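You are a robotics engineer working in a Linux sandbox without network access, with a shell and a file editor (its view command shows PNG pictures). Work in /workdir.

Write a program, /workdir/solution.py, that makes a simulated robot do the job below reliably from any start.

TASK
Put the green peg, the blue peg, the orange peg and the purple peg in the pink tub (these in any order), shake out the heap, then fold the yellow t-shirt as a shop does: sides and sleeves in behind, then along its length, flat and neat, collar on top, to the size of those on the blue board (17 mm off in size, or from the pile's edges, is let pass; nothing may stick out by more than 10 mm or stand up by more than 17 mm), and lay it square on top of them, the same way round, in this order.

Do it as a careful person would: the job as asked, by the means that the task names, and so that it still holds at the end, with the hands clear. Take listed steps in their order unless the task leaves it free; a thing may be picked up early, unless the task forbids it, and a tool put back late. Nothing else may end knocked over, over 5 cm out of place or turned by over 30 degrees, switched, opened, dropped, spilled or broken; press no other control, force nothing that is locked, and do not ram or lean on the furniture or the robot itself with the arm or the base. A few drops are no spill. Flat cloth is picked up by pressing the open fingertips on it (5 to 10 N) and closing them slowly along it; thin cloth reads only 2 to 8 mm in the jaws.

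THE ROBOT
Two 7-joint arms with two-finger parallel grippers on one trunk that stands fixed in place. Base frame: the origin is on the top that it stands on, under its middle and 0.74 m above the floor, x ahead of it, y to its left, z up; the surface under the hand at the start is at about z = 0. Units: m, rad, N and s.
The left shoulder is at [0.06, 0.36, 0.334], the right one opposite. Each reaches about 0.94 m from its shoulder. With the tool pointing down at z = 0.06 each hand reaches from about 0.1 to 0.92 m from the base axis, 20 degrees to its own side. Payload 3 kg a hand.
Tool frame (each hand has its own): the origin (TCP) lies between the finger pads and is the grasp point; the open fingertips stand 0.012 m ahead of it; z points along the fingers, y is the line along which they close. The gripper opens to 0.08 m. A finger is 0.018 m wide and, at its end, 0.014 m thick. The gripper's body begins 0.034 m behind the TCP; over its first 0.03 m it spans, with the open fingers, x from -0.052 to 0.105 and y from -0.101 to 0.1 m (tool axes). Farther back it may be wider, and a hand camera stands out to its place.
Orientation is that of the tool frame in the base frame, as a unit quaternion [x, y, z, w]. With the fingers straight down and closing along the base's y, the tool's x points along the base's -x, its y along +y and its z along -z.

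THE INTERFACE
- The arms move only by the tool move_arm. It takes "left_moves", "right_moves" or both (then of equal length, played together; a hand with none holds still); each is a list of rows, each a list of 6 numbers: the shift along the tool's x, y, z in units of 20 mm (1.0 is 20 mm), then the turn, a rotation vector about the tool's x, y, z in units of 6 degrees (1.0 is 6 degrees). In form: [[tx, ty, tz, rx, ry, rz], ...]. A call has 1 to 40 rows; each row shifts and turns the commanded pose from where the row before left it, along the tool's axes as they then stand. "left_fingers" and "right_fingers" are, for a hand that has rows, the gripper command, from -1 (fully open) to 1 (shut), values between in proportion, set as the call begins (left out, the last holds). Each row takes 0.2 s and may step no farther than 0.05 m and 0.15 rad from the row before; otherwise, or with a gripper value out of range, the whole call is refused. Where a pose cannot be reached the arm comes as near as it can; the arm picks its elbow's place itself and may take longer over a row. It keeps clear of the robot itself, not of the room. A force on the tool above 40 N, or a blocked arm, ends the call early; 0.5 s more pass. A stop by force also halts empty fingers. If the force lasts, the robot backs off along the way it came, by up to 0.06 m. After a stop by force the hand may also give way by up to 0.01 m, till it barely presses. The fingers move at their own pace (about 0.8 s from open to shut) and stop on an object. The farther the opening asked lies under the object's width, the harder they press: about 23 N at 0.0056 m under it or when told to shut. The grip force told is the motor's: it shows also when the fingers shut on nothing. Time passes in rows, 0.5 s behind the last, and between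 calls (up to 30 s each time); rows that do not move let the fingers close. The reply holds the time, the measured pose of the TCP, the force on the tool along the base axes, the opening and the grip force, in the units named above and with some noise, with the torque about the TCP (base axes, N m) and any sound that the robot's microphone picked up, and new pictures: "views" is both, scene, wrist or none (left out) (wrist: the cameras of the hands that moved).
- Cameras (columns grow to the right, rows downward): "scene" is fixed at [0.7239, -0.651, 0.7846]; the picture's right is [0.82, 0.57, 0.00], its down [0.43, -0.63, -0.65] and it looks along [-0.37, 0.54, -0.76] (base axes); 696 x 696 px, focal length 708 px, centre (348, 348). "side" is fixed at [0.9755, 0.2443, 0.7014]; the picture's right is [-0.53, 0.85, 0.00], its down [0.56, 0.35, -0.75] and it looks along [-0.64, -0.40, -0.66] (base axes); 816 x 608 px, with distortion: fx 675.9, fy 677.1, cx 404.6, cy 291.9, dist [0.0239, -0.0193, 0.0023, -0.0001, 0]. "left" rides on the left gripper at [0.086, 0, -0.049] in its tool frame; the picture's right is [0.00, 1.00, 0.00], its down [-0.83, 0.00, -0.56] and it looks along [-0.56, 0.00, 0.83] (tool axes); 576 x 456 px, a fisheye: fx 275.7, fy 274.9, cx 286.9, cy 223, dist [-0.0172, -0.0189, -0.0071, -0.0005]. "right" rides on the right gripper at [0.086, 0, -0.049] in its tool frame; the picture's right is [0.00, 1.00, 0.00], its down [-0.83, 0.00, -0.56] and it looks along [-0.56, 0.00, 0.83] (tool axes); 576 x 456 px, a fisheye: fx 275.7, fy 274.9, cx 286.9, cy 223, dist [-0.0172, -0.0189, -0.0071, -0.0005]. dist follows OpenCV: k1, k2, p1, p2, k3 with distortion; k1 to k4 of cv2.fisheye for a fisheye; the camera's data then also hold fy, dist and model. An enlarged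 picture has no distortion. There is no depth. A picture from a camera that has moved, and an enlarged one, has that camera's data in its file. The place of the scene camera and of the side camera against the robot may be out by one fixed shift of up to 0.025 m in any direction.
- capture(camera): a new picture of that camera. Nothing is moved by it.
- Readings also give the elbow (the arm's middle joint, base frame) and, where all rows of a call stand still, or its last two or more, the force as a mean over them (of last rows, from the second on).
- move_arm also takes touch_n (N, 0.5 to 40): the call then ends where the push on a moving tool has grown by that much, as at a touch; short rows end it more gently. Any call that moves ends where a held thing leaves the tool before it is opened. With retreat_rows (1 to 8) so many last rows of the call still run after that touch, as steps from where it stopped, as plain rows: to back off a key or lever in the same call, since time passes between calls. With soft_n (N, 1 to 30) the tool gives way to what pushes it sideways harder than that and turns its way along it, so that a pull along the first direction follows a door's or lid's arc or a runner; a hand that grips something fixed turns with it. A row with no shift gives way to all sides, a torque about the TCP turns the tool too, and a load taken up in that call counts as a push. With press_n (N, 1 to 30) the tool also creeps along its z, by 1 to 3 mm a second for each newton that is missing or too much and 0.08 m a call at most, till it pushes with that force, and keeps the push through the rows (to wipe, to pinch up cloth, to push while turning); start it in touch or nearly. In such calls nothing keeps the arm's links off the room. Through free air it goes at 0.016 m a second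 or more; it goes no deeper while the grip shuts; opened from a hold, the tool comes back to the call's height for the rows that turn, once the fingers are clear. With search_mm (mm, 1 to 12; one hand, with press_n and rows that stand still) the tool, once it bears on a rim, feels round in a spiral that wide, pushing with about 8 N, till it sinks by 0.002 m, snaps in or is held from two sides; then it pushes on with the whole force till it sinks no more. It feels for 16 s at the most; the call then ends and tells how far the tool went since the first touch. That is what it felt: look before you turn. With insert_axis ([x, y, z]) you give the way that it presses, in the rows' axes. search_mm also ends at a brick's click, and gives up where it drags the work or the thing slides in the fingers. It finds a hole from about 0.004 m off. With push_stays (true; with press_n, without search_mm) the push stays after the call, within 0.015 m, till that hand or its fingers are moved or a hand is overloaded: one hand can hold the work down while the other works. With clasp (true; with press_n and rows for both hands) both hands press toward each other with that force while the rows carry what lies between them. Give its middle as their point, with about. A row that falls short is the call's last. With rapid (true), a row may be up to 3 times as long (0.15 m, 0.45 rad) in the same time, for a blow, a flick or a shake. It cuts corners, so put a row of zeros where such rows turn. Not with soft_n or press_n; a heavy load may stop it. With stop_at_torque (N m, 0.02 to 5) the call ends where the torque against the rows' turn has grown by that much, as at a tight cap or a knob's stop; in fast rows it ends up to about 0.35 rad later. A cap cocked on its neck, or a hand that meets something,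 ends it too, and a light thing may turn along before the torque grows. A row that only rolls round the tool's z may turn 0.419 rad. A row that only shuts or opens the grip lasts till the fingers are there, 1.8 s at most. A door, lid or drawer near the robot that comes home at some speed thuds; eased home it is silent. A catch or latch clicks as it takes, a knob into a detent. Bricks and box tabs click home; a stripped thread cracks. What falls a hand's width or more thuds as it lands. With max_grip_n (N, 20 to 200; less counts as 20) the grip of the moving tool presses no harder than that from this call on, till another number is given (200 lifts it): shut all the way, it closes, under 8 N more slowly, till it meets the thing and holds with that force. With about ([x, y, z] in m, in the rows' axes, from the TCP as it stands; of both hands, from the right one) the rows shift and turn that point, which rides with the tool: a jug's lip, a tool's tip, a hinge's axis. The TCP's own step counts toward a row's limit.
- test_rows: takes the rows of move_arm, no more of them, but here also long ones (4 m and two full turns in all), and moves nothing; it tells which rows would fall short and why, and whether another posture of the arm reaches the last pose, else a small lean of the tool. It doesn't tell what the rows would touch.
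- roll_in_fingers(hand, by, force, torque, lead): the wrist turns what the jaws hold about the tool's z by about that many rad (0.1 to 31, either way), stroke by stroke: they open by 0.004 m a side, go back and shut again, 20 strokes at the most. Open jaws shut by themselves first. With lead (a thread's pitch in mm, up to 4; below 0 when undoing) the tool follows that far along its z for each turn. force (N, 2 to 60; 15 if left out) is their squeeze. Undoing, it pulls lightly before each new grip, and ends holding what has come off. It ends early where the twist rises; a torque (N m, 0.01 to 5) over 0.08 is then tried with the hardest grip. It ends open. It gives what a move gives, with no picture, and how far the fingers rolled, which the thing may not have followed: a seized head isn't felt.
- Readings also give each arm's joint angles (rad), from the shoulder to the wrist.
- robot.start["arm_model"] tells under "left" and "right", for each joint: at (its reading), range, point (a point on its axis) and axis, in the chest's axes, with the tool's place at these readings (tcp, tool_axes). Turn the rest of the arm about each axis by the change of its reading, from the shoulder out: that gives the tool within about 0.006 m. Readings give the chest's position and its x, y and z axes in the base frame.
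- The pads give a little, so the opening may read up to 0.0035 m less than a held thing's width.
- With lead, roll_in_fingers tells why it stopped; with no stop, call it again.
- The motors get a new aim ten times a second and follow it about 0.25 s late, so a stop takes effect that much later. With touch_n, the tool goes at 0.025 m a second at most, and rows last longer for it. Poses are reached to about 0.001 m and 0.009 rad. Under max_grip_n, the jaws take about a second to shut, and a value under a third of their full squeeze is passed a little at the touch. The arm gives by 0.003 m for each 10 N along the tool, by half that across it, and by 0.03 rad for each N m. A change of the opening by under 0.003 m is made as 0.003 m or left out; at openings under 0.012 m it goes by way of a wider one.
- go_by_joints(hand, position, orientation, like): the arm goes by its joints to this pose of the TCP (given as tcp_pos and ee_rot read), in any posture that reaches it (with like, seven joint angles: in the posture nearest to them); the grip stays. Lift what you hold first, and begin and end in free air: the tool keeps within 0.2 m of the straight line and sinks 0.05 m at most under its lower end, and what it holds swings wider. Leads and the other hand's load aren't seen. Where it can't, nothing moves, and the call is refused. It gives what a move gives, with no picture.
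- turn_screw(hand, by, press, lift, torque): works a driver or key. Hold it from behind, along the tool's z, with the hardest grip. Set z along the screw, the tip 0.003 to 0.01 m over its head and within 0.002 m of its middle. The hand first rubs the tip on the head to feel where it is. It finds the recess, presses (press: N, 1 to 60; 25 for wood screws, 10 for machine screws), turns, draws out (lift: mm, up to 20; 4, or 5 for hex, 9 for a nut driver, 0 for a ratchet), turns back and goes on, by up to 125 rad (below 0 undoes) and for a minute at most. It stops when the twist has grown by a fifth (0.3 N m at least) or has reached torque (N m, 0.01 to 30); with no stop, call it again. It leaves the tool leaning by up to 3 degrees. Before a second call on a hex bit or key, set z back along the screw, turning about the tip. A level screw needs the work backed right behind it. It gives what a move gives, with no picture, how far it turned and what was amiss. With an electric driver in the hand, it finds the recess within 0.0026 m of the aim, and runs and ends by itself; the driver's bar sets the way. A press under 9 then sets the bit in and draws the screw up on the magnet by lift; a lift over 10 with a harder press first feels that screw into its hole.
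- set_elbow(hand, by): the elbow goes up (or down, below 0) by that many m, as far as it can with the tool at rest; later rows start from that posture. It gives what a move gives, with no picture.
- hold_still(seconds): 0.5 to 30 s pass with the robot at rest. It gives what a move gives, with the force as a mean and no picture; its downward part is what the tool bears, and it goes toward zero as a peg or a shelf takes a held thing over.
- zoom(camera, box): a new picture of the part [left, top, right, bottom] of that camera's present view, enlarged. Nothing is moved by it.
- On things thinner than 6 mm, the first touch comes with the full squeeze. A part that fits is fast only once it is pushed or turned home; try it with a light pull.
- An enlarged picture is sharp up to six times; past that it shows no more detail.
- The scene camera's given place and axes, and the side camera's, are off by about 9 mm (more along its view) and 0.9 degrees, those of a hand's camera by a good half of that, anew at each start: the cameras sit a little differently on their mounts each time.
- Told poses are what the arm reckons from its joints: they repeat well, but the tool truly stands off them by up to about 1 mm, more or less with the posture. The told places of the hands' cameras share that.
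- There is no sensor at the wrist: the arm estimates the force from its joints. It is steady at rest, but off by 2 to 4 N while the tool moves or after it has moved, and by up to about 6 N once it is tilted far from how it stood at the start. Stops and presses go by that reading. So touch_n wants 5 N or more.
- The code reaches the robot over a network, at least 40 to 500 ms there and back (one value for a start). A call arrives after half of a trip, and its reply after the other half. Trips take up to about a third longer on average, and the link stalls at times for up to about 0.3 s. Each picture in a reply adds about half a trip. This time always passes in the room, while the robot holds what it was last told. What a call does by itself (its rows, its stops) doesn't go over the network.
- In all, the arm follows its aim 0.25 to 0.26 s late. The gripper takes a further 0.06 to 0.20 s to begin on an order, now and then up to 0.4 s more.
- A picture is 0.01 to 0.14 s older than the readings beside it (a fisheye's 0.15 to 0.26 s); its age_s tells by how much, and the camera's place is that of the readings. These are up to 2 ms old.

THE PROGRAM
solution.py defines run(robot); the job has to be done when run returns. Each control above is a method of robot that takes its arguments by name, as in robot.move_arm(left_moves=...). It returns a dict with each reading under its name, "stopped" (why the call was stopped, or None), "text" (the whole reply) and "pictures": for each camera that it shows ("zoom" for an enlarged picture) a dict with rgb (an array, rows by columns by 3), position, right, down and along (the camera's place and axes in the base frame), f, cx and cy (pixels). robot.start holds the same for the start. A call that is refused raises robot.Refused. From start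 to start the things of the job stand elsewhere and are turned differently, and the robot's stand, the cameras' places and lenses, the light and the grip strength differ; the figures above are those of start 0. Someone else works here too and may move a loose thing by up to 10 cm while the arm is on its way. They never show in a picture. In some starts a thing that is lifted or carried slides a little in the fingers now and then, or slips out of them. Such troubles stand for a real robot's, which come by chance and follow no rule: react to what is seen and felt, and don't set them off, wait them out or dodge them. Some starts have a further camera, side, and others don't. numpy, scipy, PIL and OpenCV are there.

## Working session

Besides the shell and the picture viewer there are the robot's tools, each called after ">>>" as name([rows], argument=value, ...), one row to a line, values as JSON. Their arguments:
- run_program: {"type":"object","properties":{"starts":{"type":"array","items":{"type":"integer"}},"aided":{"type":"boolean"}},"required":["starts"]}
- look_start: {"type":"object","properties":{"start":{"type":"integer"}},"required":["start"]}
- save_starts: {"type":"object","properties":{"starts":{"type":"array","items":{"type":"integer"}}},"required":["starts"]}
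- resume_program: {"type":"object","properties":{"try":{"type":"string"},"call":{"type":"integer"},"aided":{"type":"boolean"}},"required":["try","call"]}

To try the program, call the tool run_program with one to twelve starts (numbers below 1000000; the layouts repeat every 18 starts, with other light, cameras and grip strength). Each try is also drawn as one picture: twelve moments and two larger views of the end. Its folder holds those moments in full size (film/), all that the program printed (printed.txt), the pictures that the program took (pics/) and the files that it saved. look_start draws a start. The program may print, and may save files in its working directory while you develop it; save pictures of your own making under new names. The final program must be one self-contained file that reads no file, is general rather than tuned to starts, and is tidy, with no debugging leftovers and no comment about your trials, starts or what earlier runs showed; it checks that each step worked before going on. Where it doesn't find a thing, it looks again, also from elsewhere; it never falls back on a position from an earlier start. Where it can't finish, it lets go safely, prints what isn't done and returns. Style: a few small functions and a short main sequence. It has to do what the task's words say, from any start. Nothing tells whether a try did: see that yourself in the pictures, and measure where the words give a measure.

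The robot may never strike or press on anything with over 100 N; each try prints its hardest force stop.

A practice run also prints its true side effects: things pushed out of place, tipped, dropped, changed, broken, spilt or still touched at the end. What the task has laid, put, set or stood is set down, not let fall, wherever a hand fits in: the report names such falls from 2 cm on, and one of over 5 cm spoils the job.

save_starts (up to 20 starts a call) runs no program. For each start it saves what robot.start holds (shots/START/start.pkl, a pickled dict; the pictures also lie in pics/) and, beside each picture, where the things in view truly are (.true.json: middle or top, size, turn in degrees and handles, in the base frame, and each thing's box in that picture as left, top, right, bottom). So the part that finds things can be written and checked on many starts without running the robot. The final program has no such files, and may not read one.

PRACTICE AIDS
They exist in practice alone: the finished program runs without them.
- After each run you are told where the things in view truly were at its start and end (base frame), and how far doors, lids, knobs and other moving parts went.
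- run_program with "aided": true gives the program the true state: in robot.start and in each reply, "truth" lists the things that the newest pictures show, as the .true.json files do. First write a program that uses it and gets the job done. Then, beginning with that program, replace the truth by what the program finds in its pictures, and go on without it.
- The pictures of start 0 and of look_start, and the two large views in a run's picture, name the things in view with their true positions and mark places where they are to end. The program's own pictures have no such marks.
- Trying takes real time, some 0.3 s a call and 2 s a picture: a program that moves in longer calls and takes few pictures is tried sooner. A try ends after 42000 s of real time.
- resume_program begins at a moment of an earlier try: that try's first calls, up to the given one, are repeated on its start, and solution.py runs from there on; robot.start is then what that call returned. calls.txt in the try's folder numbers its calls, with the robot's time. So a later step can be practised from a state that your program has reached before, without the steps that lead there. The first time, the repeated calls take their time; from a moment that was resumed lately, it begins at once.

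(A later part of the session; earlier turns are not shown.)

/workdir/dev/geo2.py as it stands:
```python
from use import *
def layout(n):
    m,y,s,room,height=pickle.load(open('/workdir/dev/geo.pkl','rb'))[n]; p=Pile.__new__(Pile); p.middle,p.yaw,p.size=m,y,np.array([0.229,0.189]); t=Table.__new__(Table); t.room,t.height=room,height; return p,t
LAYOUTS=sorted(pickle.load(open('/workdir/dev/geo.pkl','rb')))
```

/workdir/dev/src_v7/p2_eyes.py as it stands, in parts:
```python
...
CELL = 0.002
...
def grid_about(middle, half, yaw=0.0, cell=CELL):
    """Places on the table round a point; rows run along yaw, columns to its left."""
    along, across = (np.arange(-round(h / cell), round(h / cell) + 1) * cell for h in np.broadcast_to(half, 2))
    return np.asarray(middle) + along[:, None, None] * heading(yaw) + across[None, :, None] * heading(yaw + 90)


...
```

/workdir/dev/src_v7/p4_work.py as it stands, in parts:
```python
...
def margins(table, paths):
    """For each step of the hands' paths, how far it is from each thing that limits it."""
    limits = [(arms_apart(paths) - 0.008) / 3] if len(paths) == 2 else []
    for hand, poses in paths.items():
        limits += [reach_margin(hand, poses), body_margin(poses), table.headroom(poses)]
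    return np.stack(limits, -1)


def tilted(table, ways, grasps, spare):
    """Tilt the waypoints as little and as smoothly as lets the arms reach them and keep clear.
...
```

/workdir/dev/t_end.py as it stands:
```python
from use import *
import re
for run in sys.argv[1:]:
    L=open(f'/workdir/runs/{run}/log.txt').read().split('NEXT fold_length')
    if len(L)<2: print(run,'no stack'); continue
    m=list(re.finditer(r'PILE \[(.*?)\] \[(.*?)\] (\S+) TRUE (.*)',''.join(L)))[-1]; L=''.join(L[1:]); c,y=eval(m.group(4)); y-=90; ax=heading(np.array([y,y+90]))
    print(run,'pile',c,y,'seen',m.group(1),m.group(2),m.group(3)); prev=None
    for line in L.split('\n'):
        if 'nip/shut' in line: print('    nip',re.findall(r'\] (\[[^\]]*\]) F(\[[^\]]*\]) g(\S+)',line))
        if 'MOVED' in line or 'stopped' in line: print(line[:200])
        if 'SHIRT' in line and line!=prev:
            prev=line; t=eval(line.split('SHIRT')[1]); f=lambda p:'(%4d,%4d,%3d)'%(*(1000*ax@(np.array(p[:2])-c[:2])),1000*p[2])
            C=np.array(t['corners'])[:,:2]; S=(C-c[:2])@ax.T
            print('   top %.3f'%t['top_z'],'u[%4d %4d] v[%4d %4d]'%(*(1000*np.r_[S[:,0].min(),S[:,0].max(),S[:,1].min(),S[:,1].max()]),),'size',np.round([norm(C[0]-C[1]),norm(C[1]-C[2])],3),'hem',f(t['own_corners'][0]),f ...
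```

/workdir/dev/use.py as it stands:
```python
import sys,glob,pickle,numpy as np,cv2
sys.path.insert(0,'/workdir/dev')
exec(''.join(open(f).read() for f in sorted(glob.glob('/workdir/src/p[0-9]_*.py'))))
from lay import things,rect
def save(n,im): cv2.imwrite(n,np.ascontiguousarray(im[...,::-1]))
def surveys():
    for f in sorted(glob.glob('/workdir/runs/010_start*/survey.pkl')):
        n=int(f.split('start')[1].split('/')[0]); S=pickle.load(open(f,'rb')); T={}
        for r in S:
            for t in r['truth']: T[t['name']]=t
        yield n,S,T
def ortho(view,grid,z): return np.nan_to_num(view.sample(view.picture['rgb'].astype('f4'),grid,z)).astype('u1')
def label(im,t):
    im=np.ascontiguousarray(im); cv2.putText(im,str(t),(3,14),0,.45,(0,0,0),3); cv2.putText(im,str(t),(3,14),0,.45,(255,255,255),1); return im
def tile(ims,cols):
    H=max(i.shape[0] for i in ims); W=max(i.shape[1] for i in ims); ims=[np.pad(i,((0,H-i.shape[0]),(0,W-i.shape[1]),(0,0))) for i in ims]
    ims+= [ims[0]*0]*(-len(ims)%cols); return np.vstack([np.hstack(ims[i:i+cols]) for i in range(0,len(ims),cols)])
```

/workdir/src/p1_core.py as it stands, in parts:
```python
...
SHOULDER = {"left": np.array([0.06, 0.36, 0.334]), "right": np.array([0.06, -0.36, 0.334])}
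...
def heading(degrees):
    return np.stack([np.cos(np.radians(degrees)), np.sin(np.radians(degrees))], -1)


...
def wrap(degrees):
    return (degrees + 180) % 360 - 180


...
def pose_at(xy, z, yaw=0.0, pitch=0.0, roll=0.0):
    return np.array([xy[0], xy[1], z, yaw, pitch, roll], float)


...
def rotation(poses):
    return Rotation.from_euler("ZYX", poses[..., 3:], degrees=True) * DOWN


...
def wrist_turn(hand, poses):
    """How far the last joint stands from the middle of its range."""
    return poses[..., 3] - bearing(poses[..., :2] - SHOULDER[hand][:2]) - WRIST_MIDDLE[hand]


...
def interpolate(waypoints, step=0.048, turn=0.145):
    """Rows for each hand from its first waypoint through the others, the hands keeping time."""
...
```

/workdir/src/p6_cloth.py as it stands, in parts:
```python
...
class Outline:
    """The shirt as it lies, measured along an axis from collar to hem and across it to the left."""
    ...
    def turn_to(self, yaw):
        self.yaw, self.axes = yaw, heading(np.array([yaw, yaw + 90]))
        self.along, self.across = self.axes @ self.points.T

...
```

```bash
cd /workdir/dev; sed -i "s/L=open(f'\/workdir\/runs\/{run}\/log.txt').read().split('NEXT fold_length')/L=re.split('NEXT (?:fold_length|stack)',open(f'\/workdir\/runs\/{run}\/log.txt').read())/" t_end.py; python3 t_end.py 021_start216 021_start218 021_start220 021_start225 | cut -c1-200; grep -h "^K = " -A2 src_v7/p6_cloth.py; head -1 ../runs/021_start216/log.txt; cat x6.py
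```

```text
021_start216 pile [0.262, 0.258, 0.039] 45.0 seen 0.2643 0.2583 0.228 0.19  43.5
   top 0.027 u[-330   96] v[-389 -171] size [0.411 0.188] hem (  90,-325,  2) (  84,-280,  2) cuff (-251,-309,  7) (-248,-256,  5) neck (-334,-272,  2)
    nip [('[-50, -16, 0]', '[-2.0, 0.3, 10.1]', '0.006'), ('[130, -22, 0]', '[-0.3, -0.8, 9.4]', '0.0056')]
   top 0.310 u[-163  -76] v[-369 -157] size [0.089 0.184] hem (-112,-323, 95) (-105,-195, 92) cuff (-109,-241,132) (-118,-243,157) neck (-124,-261, 99)
   top 0.314 u[-192  -65] v[ -81  117] size [0.201 0.095] hem ( -98, -40, 98) (-127, 113,110) cuff (-121,  66,144) (-118,  38,159) neck (-130,  39,111)
   top 0.221 u[-143  -24] v[ -84  118] size [0.198 0.085] hem ( -97, -42, 54) ( -98, 104, 27) cuff ( -77,  60, 60) ( -57,  31, 65) neck (-118,  35, 42)
   top 0.100 u[ -82  100] v[-102  111] size [0.176 0.176] hem ( -74, -62, 58) ( -82, 111, 44) cuff ( -55,  51, 62) ( -28,  20, 55) neck ( -94,  13, 51)
   top 0.097 u[ -82  123] v[-105  111] size [0.168 0.192] hem ( -74, -63, 56) ( -82, 111, 44) cuff ( -56,  52, 62) ( -28,  19, 55) neck ( -91,   9, 51)
021_start218 pile [0.23, 0.206, 0.039] 36.0 seen 0.2306 0.2066 0.228 0.188 34.8
   top 0.029 u[-213  215] v[-438 -215] size [0.166 0.414] hem ( 208,-341,  2) ( 192,-263,  1) cuff (-115,-364,  6) (-104,-376, 10) neck (-214,-363,  2)
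    nip [('[-46, -21, 0]', '[1.3, 0.0, 4.6]', '0.0048'), ('[134, -22, 0]', '[-0.1, 4.4, 5.6]', '0.0053')]
   top 0.315 u[ -56   55] v[-416 -230] size [0.159 0.071] hem (   5,-362, 92) (  -9,-249, 95) cuff (  -9,-310,150) (  11,-331,154) neck ( -25,-344,101)
   top 0.317 u[-170  -55] v[ -80  114] size [0.168 0.074] hem (-101, -38, 96) (-125,  82,105) cuff (-133,  27,156) ( -97,  -5,157) neck (-149,   3,107)
   top 0.229 u[-125  -17] v[ -89  120] size [0.077 0.211] hem ( -91, -39, 51) ( -89, 109, 30) cuff ( -80,  36, 67) ( -44,  -5, 68) neck (-119,   5, 28)
   top 0.100 u[ -85   93] v[-102  118] size [0.172 0.221] hem ( -78, -50, 56) ( -77, 110, 41) cuff ( -55,  26, 58) ( -32,  -5, 54) neck (-103, -17, 51)
   top 0.091 u[ -86  112] v[-101  118] size [0.174 0.221] hem ( -79, -49, 55) ( -78, 111, 40) cuff ( -55,  26, 58) ( -32,  -5, 54) neck (-103, -17, 51)
   top 0.091 u[ -86  112] v[-101  118] size [0.174 0.221] hem ( -79, -49, 55) ( -78, 111, 40) cuff ( -55,  26, 58) ( -32,  -5, 54) neck (-103, -17, 51)
021_start220 pile [0.174, 0.136, 0.039] 31.0 seen 0.1732 0.1349 0.228 0.19  29.9
   top 0.029 u[-145  293] v[-422 -160] size [0.171 0.41 ] hem ( 281,-261,  2) ( 267,-223,  2) cuff ( -36,-345,  8) ( -53,-304,  5) neck (-134,-340,  2)
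    nip [('[-47, -12, 0]', '[1.4, -1.7, 4.3]', '0.0053'), ('[133, -22, 0]', '[-0.4, 0.8, 10.0]', '0.0066')]
   top 0.312 u[  16  133] v[-379 -170] size [0.184 0.069] hem (  92,-308,100) (  61,-203,102) cuff (  68,-266,135) (  49,-259,155) neck (  68,-303, 92)
   top 0.319 u[-197  -89] v[ -79  115] size [0.078 0.196] hem (-135, -30,109) (-128,  96,106) cuff (-137,  33,135) (-151,  27,166) neck (-145, -21,106)
   top 0.228 u[-141  -34] v[ -85  140] size [0.066 0.202] hem ( -91, -37, 55) ( -55, 130, 30) cuff ( -86,  67, 55) ( -66,  31, 69) neck (-108, -25, 51)
   top 0.098 u[ -91   96] v[-109  125] size [0.164 0.236] hem ( -78, -45, 55) ( -28, 113,  7) cuff ( -70,  67, 60) ( -43,  29, 58) neck (-102, -32, 52)
   top 0.090 u[ -84  117] v[-112  113] size [0.182 0.226] hem ( -78, -45, 55) ( -28, 113,  6) cuff ( -70,  67, 60) ( -44,  29, 59) neck ( -96, -36, 52)
021_start225 pile [0.259, 0.276, 0.039] 49.0 seen 0.2611 0.2768 0.228 0.19  47.5
   top 0.024 u[-351   87] v[-387 -166] size [0.179 0.417] hem (  81,-288,  2) (  69,-226,  2) cuff (-251,-338,  8) (-254,-279,  4) neck (-347,-302,  2)
    nip [('[-36, -21, 0]', '[-0.8, -1.0, 8.8]', '0.0061'), ('[145, -22, 0]', '[1.5, 1.6, 12.2]', '0.0064')]
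   top 0.313 u[-194  -88] v[-342 -169] size [0.167 0.106] hem (-110,-296, 97) (-132,-178, 94) cuff (-133,-264,146) (-150,-240,166) neck (-165,-256,105)
   top 0.319 u[-169  -66] v[ -72  135] size [0.157 0.108] hem ( -88, -14,103) (-124, 106,108) cuff (-128,  44,155) (-135,  46,172) neck (-143,  49,123)
   top 0.227 u[-167  -29] v[ -74  100] size [0.176 0.123] hem ( -80, -12, 59) (-100, 100, 22) cuff ( -75,  49, 61) ( -74,  23, 69) neck (-119,  36, 36)
   top 0.101 u[ -88  103] v[ -86   96] size [0.164 0.181] hem ( -68, -26, 57) ( -88,  96, 58) cuff ( -39,  42, 62) ( -42,   7, 60) neck ( -86,   1, 51)
   top 0.100 u[ -88  123] v[ -87   97] size [0.161 0.201] hem ( -69, -27, 57) ( -88,  97, 57) cuff ( -39,  42, 62) ( -42,   6, 58) neck ( -85,   1, 51)
   top 0.100 u[ -88  123] v[ -87   97] size [0.161 0.201] hem ( -69, -27, 57) ( -88,  97, 58) cuff ( -39,  42, 62) ( -42,   6, 58) neck ( -85,   1, 51)
   top 0.100 u[ -88  123] v[ -87   97] size [0.161 0.201] hem ( -69, -27, 57) ( -88,  97, 57) cuff ( -39,  42, 62) ( -42,   6, 58) neck ( -85,   1, 51)
K = dict(e1=0.014, e2=0.0, flare=0.008, w_hem=-0.018, w_sh=-0.011, gap=0.05, len_gap=0.055, length=0.0, nose=-0.002, lay_z=0.033,
         inset_l=0.015, inset_r=0.013, lean0=15, seq=0)

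{'e1': 0.014, 'e2': 0.0, 'flare': 0.008, 'w_hem': -0.018, 'w_sh': -0.011, 'gap': 0.05, 'len_gap': 0.055, 'length': 0.0, 'nose': -0.002, 'lay_z': 0.033, 'inset_l': 0.035, 'inset_r': 0.013, 'lean0': 15, 'seq': 0}
# air rehearsal of the cloth moves, empty hands
DEV['shots'] = False; DEV['limit'] = 900; PINCH_Z = 0.035
def check_hold(arms, hands): pass
Arms.shut = lambda s, hands, **k: None
Arms.holds = lambda s, hand: False
_laying = laying
def laying(end, travel, drop, yaw, z, *a): return _laying(end, travel, drop, yaw, max(z, 0.035), *a)
def poly(P, origin, yaw):
    P = np.array(P); g = grid_about([0, 0], 0.5, 0); m = np.zeros(g.shape[:2], 'u1')
    cv2.fillPoly(m, [((P - g[0, 0]) / CELL)[:, ::-1].round().astype('i4')], 1)
    s = Outline.__new__(Outline); s.front_up = True; s.points = origin + g[m > 0] @ heading(np.array([yaw, yaw + 90])); s.middle = s.points.mean(0); s.turn_to(yaw); return s
def MAIN(robot):
    work = Work(robot); S = []; views = []
    for st in SURVEY: views += work.survey([st]); S.append(work.arms.state)
    pickle.dump(S, open('survey.pkl', 'wb'))
    work.eyes.calibrate([(view, colour, middle) for colour in PEGS for view, middle, _ in sightings_of(views, colour)])
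    print('pegs', len(loose_pegs(views)), 'tub', find_tub(views) is not None)
    work.pile = Pile(views); work.arms.table = Table(views, work.pile); site = choose_site(work.table); log(site); hem, ax, _ = site
    sym = lambda H: H + [(a, -c) for a, c in H[::-1]]
    half = [(0, .156), (-.26, .156), (-.27, .2), (-.33, .2), (-.39, .125), (-.446, .055)]; cut = [(0, .092), (-.42, .092), (-.446, .055)]
    side = [1]; _sp = side_plans; last = {}
    app = Work.approach
    def app2(s, *a): last['W'] = app(s, *a); return last['W']
    Work.approach = app2
    for k, step in enumerate((lay_flat, fold_first_side, fold_second_side, stack)):
        if k == 0: shirt = poly(sym([(0, .154), (-.25, .156), (-.27, .2), (-.3, .2)]), hem - 0.03 * heading(ax) + 0.025 * heading(ax + 90), ax + 10); shirt.turn_to(ax)
        elif k == 1: shirt = poly(sym(half), hem - 0.005 * heading(ax), ax)
        else:
            if k == 2: W = last['W']; d = W['left'][-2][:2] - W['left'][1][:2]; side = np.sign(d @ heading(ax + 90)); shift = d - 0.045 * unit(d)
            shirt = poly((cut + [(a, -c) for a, c in half[::-1]] if k == 2 else sym(cut)) * np.array([1, side]), hem + shift, ax)
        n0 = DEV['n']
        try: work.go({'right': camera_at('right', np.r_[site.middle, 0.5], 40)}); step(work, shirt, site); print(step.__name__, DEV['n'] - n0, end='; ')
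        except Trouble as e: print(step.__name__, 'FAIL', DEV['n'], e, end='; '); work.let_go()
    work.go({})
```

```bash
cd /workdir; cp -r src dev/src_v8; cd dev; cat > t_d.py <<'E'
from geo2 import *
import time
def poly(P,origin,yaw):
    P=np.array(P); g=grid_about([0,0],0.5,0); m=np.zeros(g.shape[:2],'u1')
    cv2.fillPoly(m,[((P-g[0,0])/CELL)[:,::-1].round().astype('i4')],1)
    s=Outline.__new__(Outline); s.front_up=True; s.points=origin+g[m>0]@heading(np.array([yaw,yaw+90])); s.middle=s.points.mean(0); s.turn_to(yaw); return s
sym=lambda H:H+[(a,-c) for a,c in H[::-1]]
def lay_ways(pile,inset,pl,rl,pr,rr):
    drop=0.2035; ways={}
    st=[(-drop-0.003,drop+0.04),*np.linspace((-drop,drop+0.003),(-0.045,0.055),4),(0,0.021),(0.04,0.021)]
    for hand,side,v,p,r in (('left',1,0.089-inset,pl,rl),('right',-1,-0.075,pr,rr)):
        W=[]
        for k,(a,z) in enumerate(st):
            f=np.interp(k,[0,2,5],[1,1,0.4]); q=pose_at(pile.middle+np.array([drop-0.1145+a,v])@heading(np.array([pile.yaw,pile.yaw+90])),pile.top+z,pile.yaw-90*side,-p*f,-side*r*f)
            q[:3]-=rotation(q).apply([0,0,0.012])+0.008*(rotation(q).apply([0,0,1])*[1,1,0]); W.append(q)
        W=np.array(W); W[:,3]-=360*np.round(wrist_turn(hand,W).mean()/360); ways[hand]=W
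    return ways
if __name__=='__main__':
  for n in LAYOUTS:
    if n==5: continue
    pile,tab=layout(n); ax=heading(np.array([pile.yaw,pile.yaw+90])); print(n,'yaw %.0f'%pile.yaw,'base',(ax@(SHOULDER['left'][:2]-pile.middle)).round(3))
    for name,inset,pl,rl,pr in (('H+',0.02,45,85,45),('H-',0.02,45,-70,45),('T+',0.028,-10,50,60),('T-',0.028,-10,-45,60)):
        firm={k:(0.06,(f,0.1),0.01) for k,f in enumerate((0.3,0.3,0.3,0.15,0.06))}
        t=time.time(); p=tilted(tab,lay_ways(pile,inset,pl,rl,pr,0),firm,0.005); L,R=p.ways['left'],p.ways['right']
        M=margins(tab,interpolate(p.ways)); k=np.unravel_index(M.argmin(),M.shape)
        print('  ',name,'lack %.3f cost %4.0f'%(p.lack,p.cost),['apart','Lreach','Lbody','Lhead','Rreach','Rbody','Rhead'][k[1]].ljust(6),'L',' '.join('%d/%d/%d'%(wrap(q[3]-pile.yaw+90),-q[4],-q[5]) for q in L[:6]),' R',' '.join('%d/%d'%(-q[4],q[5]) for q in R[[1,3,5]]))
E
OMP_NUM_THREADS=1 python3 t_d.py
```

```text
0 yaw 44 base [-0.079  0.218]
   H+ lack 0.000 cost    0 Lbody  L -6/45/99 -7/45/98 -7/45/95 -2/36/75 0/27/56 0/18/38  R 45/0 36/0 18/0
   H- lack 0.154 cost 43409 Lreach L 0/44/-69 0/44/-70 6/44/-76 12/31/-66 -5/26/-29 -2/20/-22  R 45/0 36/0 18/0
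   T+ lack 0.000 cost    1 Lreach L -17/-10/62 -16/-10/62 -3/-10/59 0/-8/47 0/-6/34 0/-4/24  R 60/0 48/0 24/0
   T- lack 0.000 cost   20 apart  L 0/-9/-37 5/-10/-37 15/-12/-59 20/-28/-62 5/-51/-46 -11/-50/-27  R 60/0 55/7 54/21
1 yaw 62 base [0.054 0.187]
   H+ lack 0.096 cost 8955 Lreach L -19/53/63 -39/45/125 -29/57/103 -48/41/83 -37/27/65 -19/13/59  R 45/0 36/0 18/0
   H- lack 0.011 cost  782 Lbody  L -29/52/-54 -32/48/-53 -13/34/-70 -7/27/-72 26/-42/-51 23/-50/-14  R 45/0 38/3 66/9
   T+ lack 0.000 cost   89 apart  L -34/-12/22 -55/-12/23 -40/-23/74 -25/-40/57 -31/-20/54 -16/-30/52  R 72/-9 61/-32 47/-11
   T- lack 0.005 cost  330 Lbody  L 13/-11/-35 12/-12/-36 7/-11/-40 2/-15/-50 19/-34/-52 5/-47/-28  R 60/0 48/1 61/1
2 yaw 35 base [-0.053  0.221]
   H+ lack 0.000 cost    2 Lbody  L -14/45/90 -14/45/88 -16/44/85 -6/35/61 -2/26/49 -1/17/37  R 45/0 36/0 18/0
   H- lack 0.005 cost  279 apart  L 0/44/-68 -3/43/-65 1/35/-80 23/-13/-64 -5/-77/-17 28/19/64  R 45/0 41/5 24/0
   T+ lack 0.000 cost    2 Lreach L -20/-10/64 -19/-10/66 -8/-10/66 -1/-8/53 0/-6/40 0/-5/29  R 59/0 47/0 23/0
   T- lack 0.000 cost   55 Lbody  L -6/-9/-46 -9/-9/-50 -5/-18/-68 29/-30/-31 5/-43/-50 -9/-51/-28  R 60/0 77/15 53/23
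3 yaw 27 base [0.004 0.231]
   H+ lack 0.000 cost    4 Lhead  L -10/45/106 -11/45/102 -26/45/96 -26/36/77 -11/26/58 -6/17/47  R 44/6 35/3 17/1
   H- lack 0.103 cost 26188 Lreach L 0/44/-69 -1/41/-69 -1/39/-68 11/33/-65 38/7/-73 -6/20/-19  R 43/3 36/0 18/0
   T+ lack 0.000 cost    8 Lreach L -23/-9/54 -31/-9/53 -26/-11/58 -18/-11/53 -12/-12/44 -7/-10/36  R 67/28 48/0 30/-1
   T- lack 0.004 cost   89 Lbody  L -11/-6/-47 -15/1/-32 1/-5/-40 -2/-19/-59 34/-32/-21 -9/-44/-27  R 58/7 48/0 48/14
4 yaw 30 base [0.011 0.257]
   H+ lack 0.000 cost    3 Lbody  L -8/45/102 -8/45/99 -13/44/82 -18/38/65 -5/32/59 -5/20/46  R 43/5 36/-1 18/0
   H- lack 0.059 cost 3469 Lreach L -2/44/-68 -2/43/-68 -1/39/-68 9/33/-66 24/18/-57 40/-13/-45  R 42/5 36/0 18/0
   T+ lack 0.000 cost    4 apart  L -15/-10/50 -22/-9/49 -20/-12/53 -12/-13/47 -6/-14/39 -2/-10/32  R 61/9 48/0 27/-1
   T- lack 0.000 cost   34 Lbody  L -25/-7/-52 -30/-3/-43 -23/7/-69 14/-16/-31 17/-21/-43 2/-31/-28  R 58/7 48/0 48/13
6 yaw 47 base [-0.052  0.229]
   H+ lack 0.000 cost    1 Lbody  L -7/45/95 -8/45/92 -12/45/88 -4/36/63 0/26/50 -1/17/36  R 45/0 36/0 18/0
   H- lack 0.040 cost 2865 Lreach L 0/44/-69 -1/41/-69 3/38/-72 39/28/-61 36/-56/-63 32/-24/-38  R 45/0 38/2 33/5
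   T+ lack 0.000 cost    1 Lreach L -15/-10/64 -16/-10/67 -6/-10/66 -2/-8/51 0/-8/37 0/-6/27  R 60/0 48/0 24/0
   T- lack 0.000 cost   12 Lreach L 1/-10/-32 2/-10/-33 9/-10/-51 22/-13/-59 9/-41/-50 -8/-45/-27  R 60/1 48/1 47/9
7 yaw 42 base [-0.069  0.23 ]
   H+ lack 0.000 cost    0 Lbody  L -4/45/93 -4/45/91 -4/45/91 -1/36/72 0/27/54 0/18/36  R 45/0 36/0 18/0
   H- lack 0.157 cost 30208 Lreach L 0/44/-69 0/43/-69 7/41/-74 36/20/-88 0/22/-30 -3/25/-20  R 45/0 36/0 18/0
   T+ lack 0.000 cost    1 Lreach L -11/-10/69 -11/-10/68 -3/-10/61 0/-8/47 0/-6/35 0/-4/24  R 60/0 48/0 24/0
   T- lack 0.000 cost   16 apart  L -2/-9/-32 0/-10/-32 14/-12/-52 18/-25/-54 6/-43/-46 -8/-45/-27  R 60/0 55/6 54/24
8 yaw 25 base [-0.007  0.235]
   H+ lack 0.000 cost    3 Lhead  L -10/45/103 -10/45/100 -22/45/90 -21/36/73 -6/26/57 -4/15/45  R 44/7 35/4 17/2
   H- lack 0.009 cost  225 Lbody  L 0/45/-61 -3/43/-59 0/39/-63 14/30/-77 21/-24/-51 0/-50/-27  R 35/3 36/-3 42/-3
   T+ lack 0.000 cost    5 Lreach L -20/-10/49 -28/-10/47 -23/-10/62 -9/-9/58 -4/-15/41 -1/-12/33  R 61/18 48/3 28/1
   T- lack 0.003 cost   74 Lbody  L -10/-7/-47 -13/0/-32 2/-6/-42 -1/-20/-60 33/-31/-20 -8/-43/-27  R 57/8 49/0 50/16
9 yaw 47 base [-0.073  0.2  ]
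   H+ lack 0.000 cost    3 Lbody  L -20/45/98 -21/44/95 -18/44/90 -5/35/71 -1/26/52 0/17/34  R 45/0 36/0 18/0
   H- lack 0.158 cost 50289 Lreach L 0/44/-69 0/43/-70 8/42/-78 17/29/-74 -5/21/-26 -1/18/-23  R 45/0 36/0 18/0
   T+ lack 0.000 cost    3 Lbody  L -27/-10/67 -27/-10/66 -9/-10/62 -3/-8/50 0/-7/38 -1/-6/27  R 60/-6 48/-4 24/-2
   T- lack 0.000 cost   33 apart  L 0/-9/-39 3/-11/-40 21/-14/-58 23/-32/-67 10/-53/-48 -14/-54/-22  R 60/0 56/9 55/16
10 yaw 37 base [-0.043  0.249]
   H+ lack 0.000 cost    0 Lbody  L -2/44/100 0/44/98 0/45/95 0/36/75 0/27/56 0/18/37  R 45/0 36/0 18/0
   H- lack 0.031 cost 1889 Lreach L 0/44/-69 0/43/-69 2/39/-72 16/37/-69 49/2/-52 49/0/-41  R 45/0 36/0 25/2
   T+ lack 0.000 cost    1 Lreach L -10/-10/66 -13/-10/66 -6/-10/60 -3/-8/48 -1/-8/35 -1/-7/24  R 60/0 48/-1 26/-2
   T- lack 0.000 cost   16 Lbody  L -19/-7/-37 -17/-6/-33 27/-16/-22 19/-12/-49 12/-31/-50 -3/-36/-28  R 60/18 48/23 35/32
11 yaw 70 base [0.088 0.199]
   H+ lack 0.014 cost  617 Lhead  L -13/47/121 -16/46/114 -32/57/105 -53/59/87 -86/32/49 -34/-7/59  R 45/0 41/-11 42/-12
   H- lack 0.037 cost 4463 Lbody  L 12/28/-82 12/26/-85 8/27/-75 -39/47/-70 20/17/-56 44/-13/-49  R 45/0 36/0 26/12
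   T+ lack 0.002 cost   79 apart  L -24/-15/30 -36/-18/33 -44/-20/44 -22/-38/69 -12/-39/51 -3/-46/41  R 70/-5 60/-18 49/-9
   T- lack 0.000 cost   40 Lbody  L 0/-10/-55 0/-10/-55 0/-10/-56 0/-10/-48 -4/-36/-37 -10/-47/-27  R 60/4 49/5 61/10
12 yaw 41 base [-0.021  0.24 ]
   H+ lack 0.000 cost    3 Lbody  L -8/45/101 -9/45/97 -17/44/75 -18/35/60 -5/26/54 -3/16/42  R 45/0 36/0 18/0
   H- lack 0.049 cost 3946 Lreach L 0/45/-69 -1/42/-68 1/37/-69 15/33/-66 41/-17/-50 48/-3/-47  R 44/0 35/0 23/4
   T+ lack 0.000 cost    2 Lreach L -16/-10/59 -21/-10/61 -15/-10/59 -9/-8/52 -5/-10/40 -2/-8/30  R 60/0 48/0 25/0
   T- lack 0.000 cost   16 Lreach L -24/-3/-33 -14/-8/-18 8/-14/-33 11/-19/-48 8/-35/-45 -2/-39/-28  R 60/0 50/1 57/18
13 yaw 70 base [0.07  0.201]
   H+ lack 0.000 cost   95 Lhead  L -57/41/72 -18/44/123 -34/54/104 -72/46/66 -40/-14/56 -25/-25/64  R 47/-21 42/-16 42/-15
   H- lack 0.043 cost 3896 Lbody  L 14/28/-83 19/23/-87 9/28/-68 -28/48/-66 37/9/-54 34/-43/-40  R 45/0 36/0 31/14
   T+ lack 0.000 cost   54 apart  L -27/-14/32 -44/-15/38 -46/-14/52 -21/-35/68 -10/-38/50 -8/-36/46  R 71/-5 59/-18 46/-6
   T- lack 0.000 cost   35 apart  L 0/-10/-55 0/-10/-55 0/-10/-56 -1/-10/-48 -2/-38/-44 -9/-47/-27  R 60/2 49/3 62/4
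14 yaw 43 base [0.035 0.207]
   H+ lack 0.000 cost   34 Lhead  L -18/45/111 -20/45/104 -46/45/85 -53/34/70 -43/4/53 -12/-7/53  R 45/-2 38/-10 25/-8
   H- lack 0.154 cost 34808 Lreach L -1/42/-69 -1/41/-69 -1/39/-69 7/33/-64 23/22/-63 -9/14/-7  R 45/0 36/0 18/0
   T+ lack 0.000 cost   21 apart  L -34/-10/49 -44/-7/50 -35/-8/75 -23/-13/66 -9/-24/53 -3/-21/42  R 67/-8 50/-8 34/-2
   T- lack 0.000 cost   33 Lbody  L -12/-4/-14 -16/-1/-18 -33/0/-70 6/-25/-39 4/-40/-48 -10/-50/-27  R 60/0 51/2 55/16
16 yaw 66 base [0.058 0.221]
   H+ lack 0.000 cost   14 Lhead  L -13/45/114 -14/45/108 -35/45/96 -49/37/75 -39/23/58 -24/13/52  R 45/0 38/-6 18/0
   H- lack 0.014 cost  759 Lbody  L 15/31/-84 41/9/-103 -16/41/-57 -11/37/-64 38/14/-52 31/-52/-35  R 45/2 36/0 42/12
   T+ lack 0.000 cost   15 Lreach L -28/-10/39 -42/-10/46 -34/-10/64 -23/-11/70 -8/-25/52 -2/-24/41  R 66/-8 49/-5 36/-2
   T- lack 0.000 cost    7 Lreach L 0/-10/-49 0/-10/-49 0/-10/-51 0/-9/-47 0/-30/-51 -10/-45/-27  R 60/0 48/1 54/7
```

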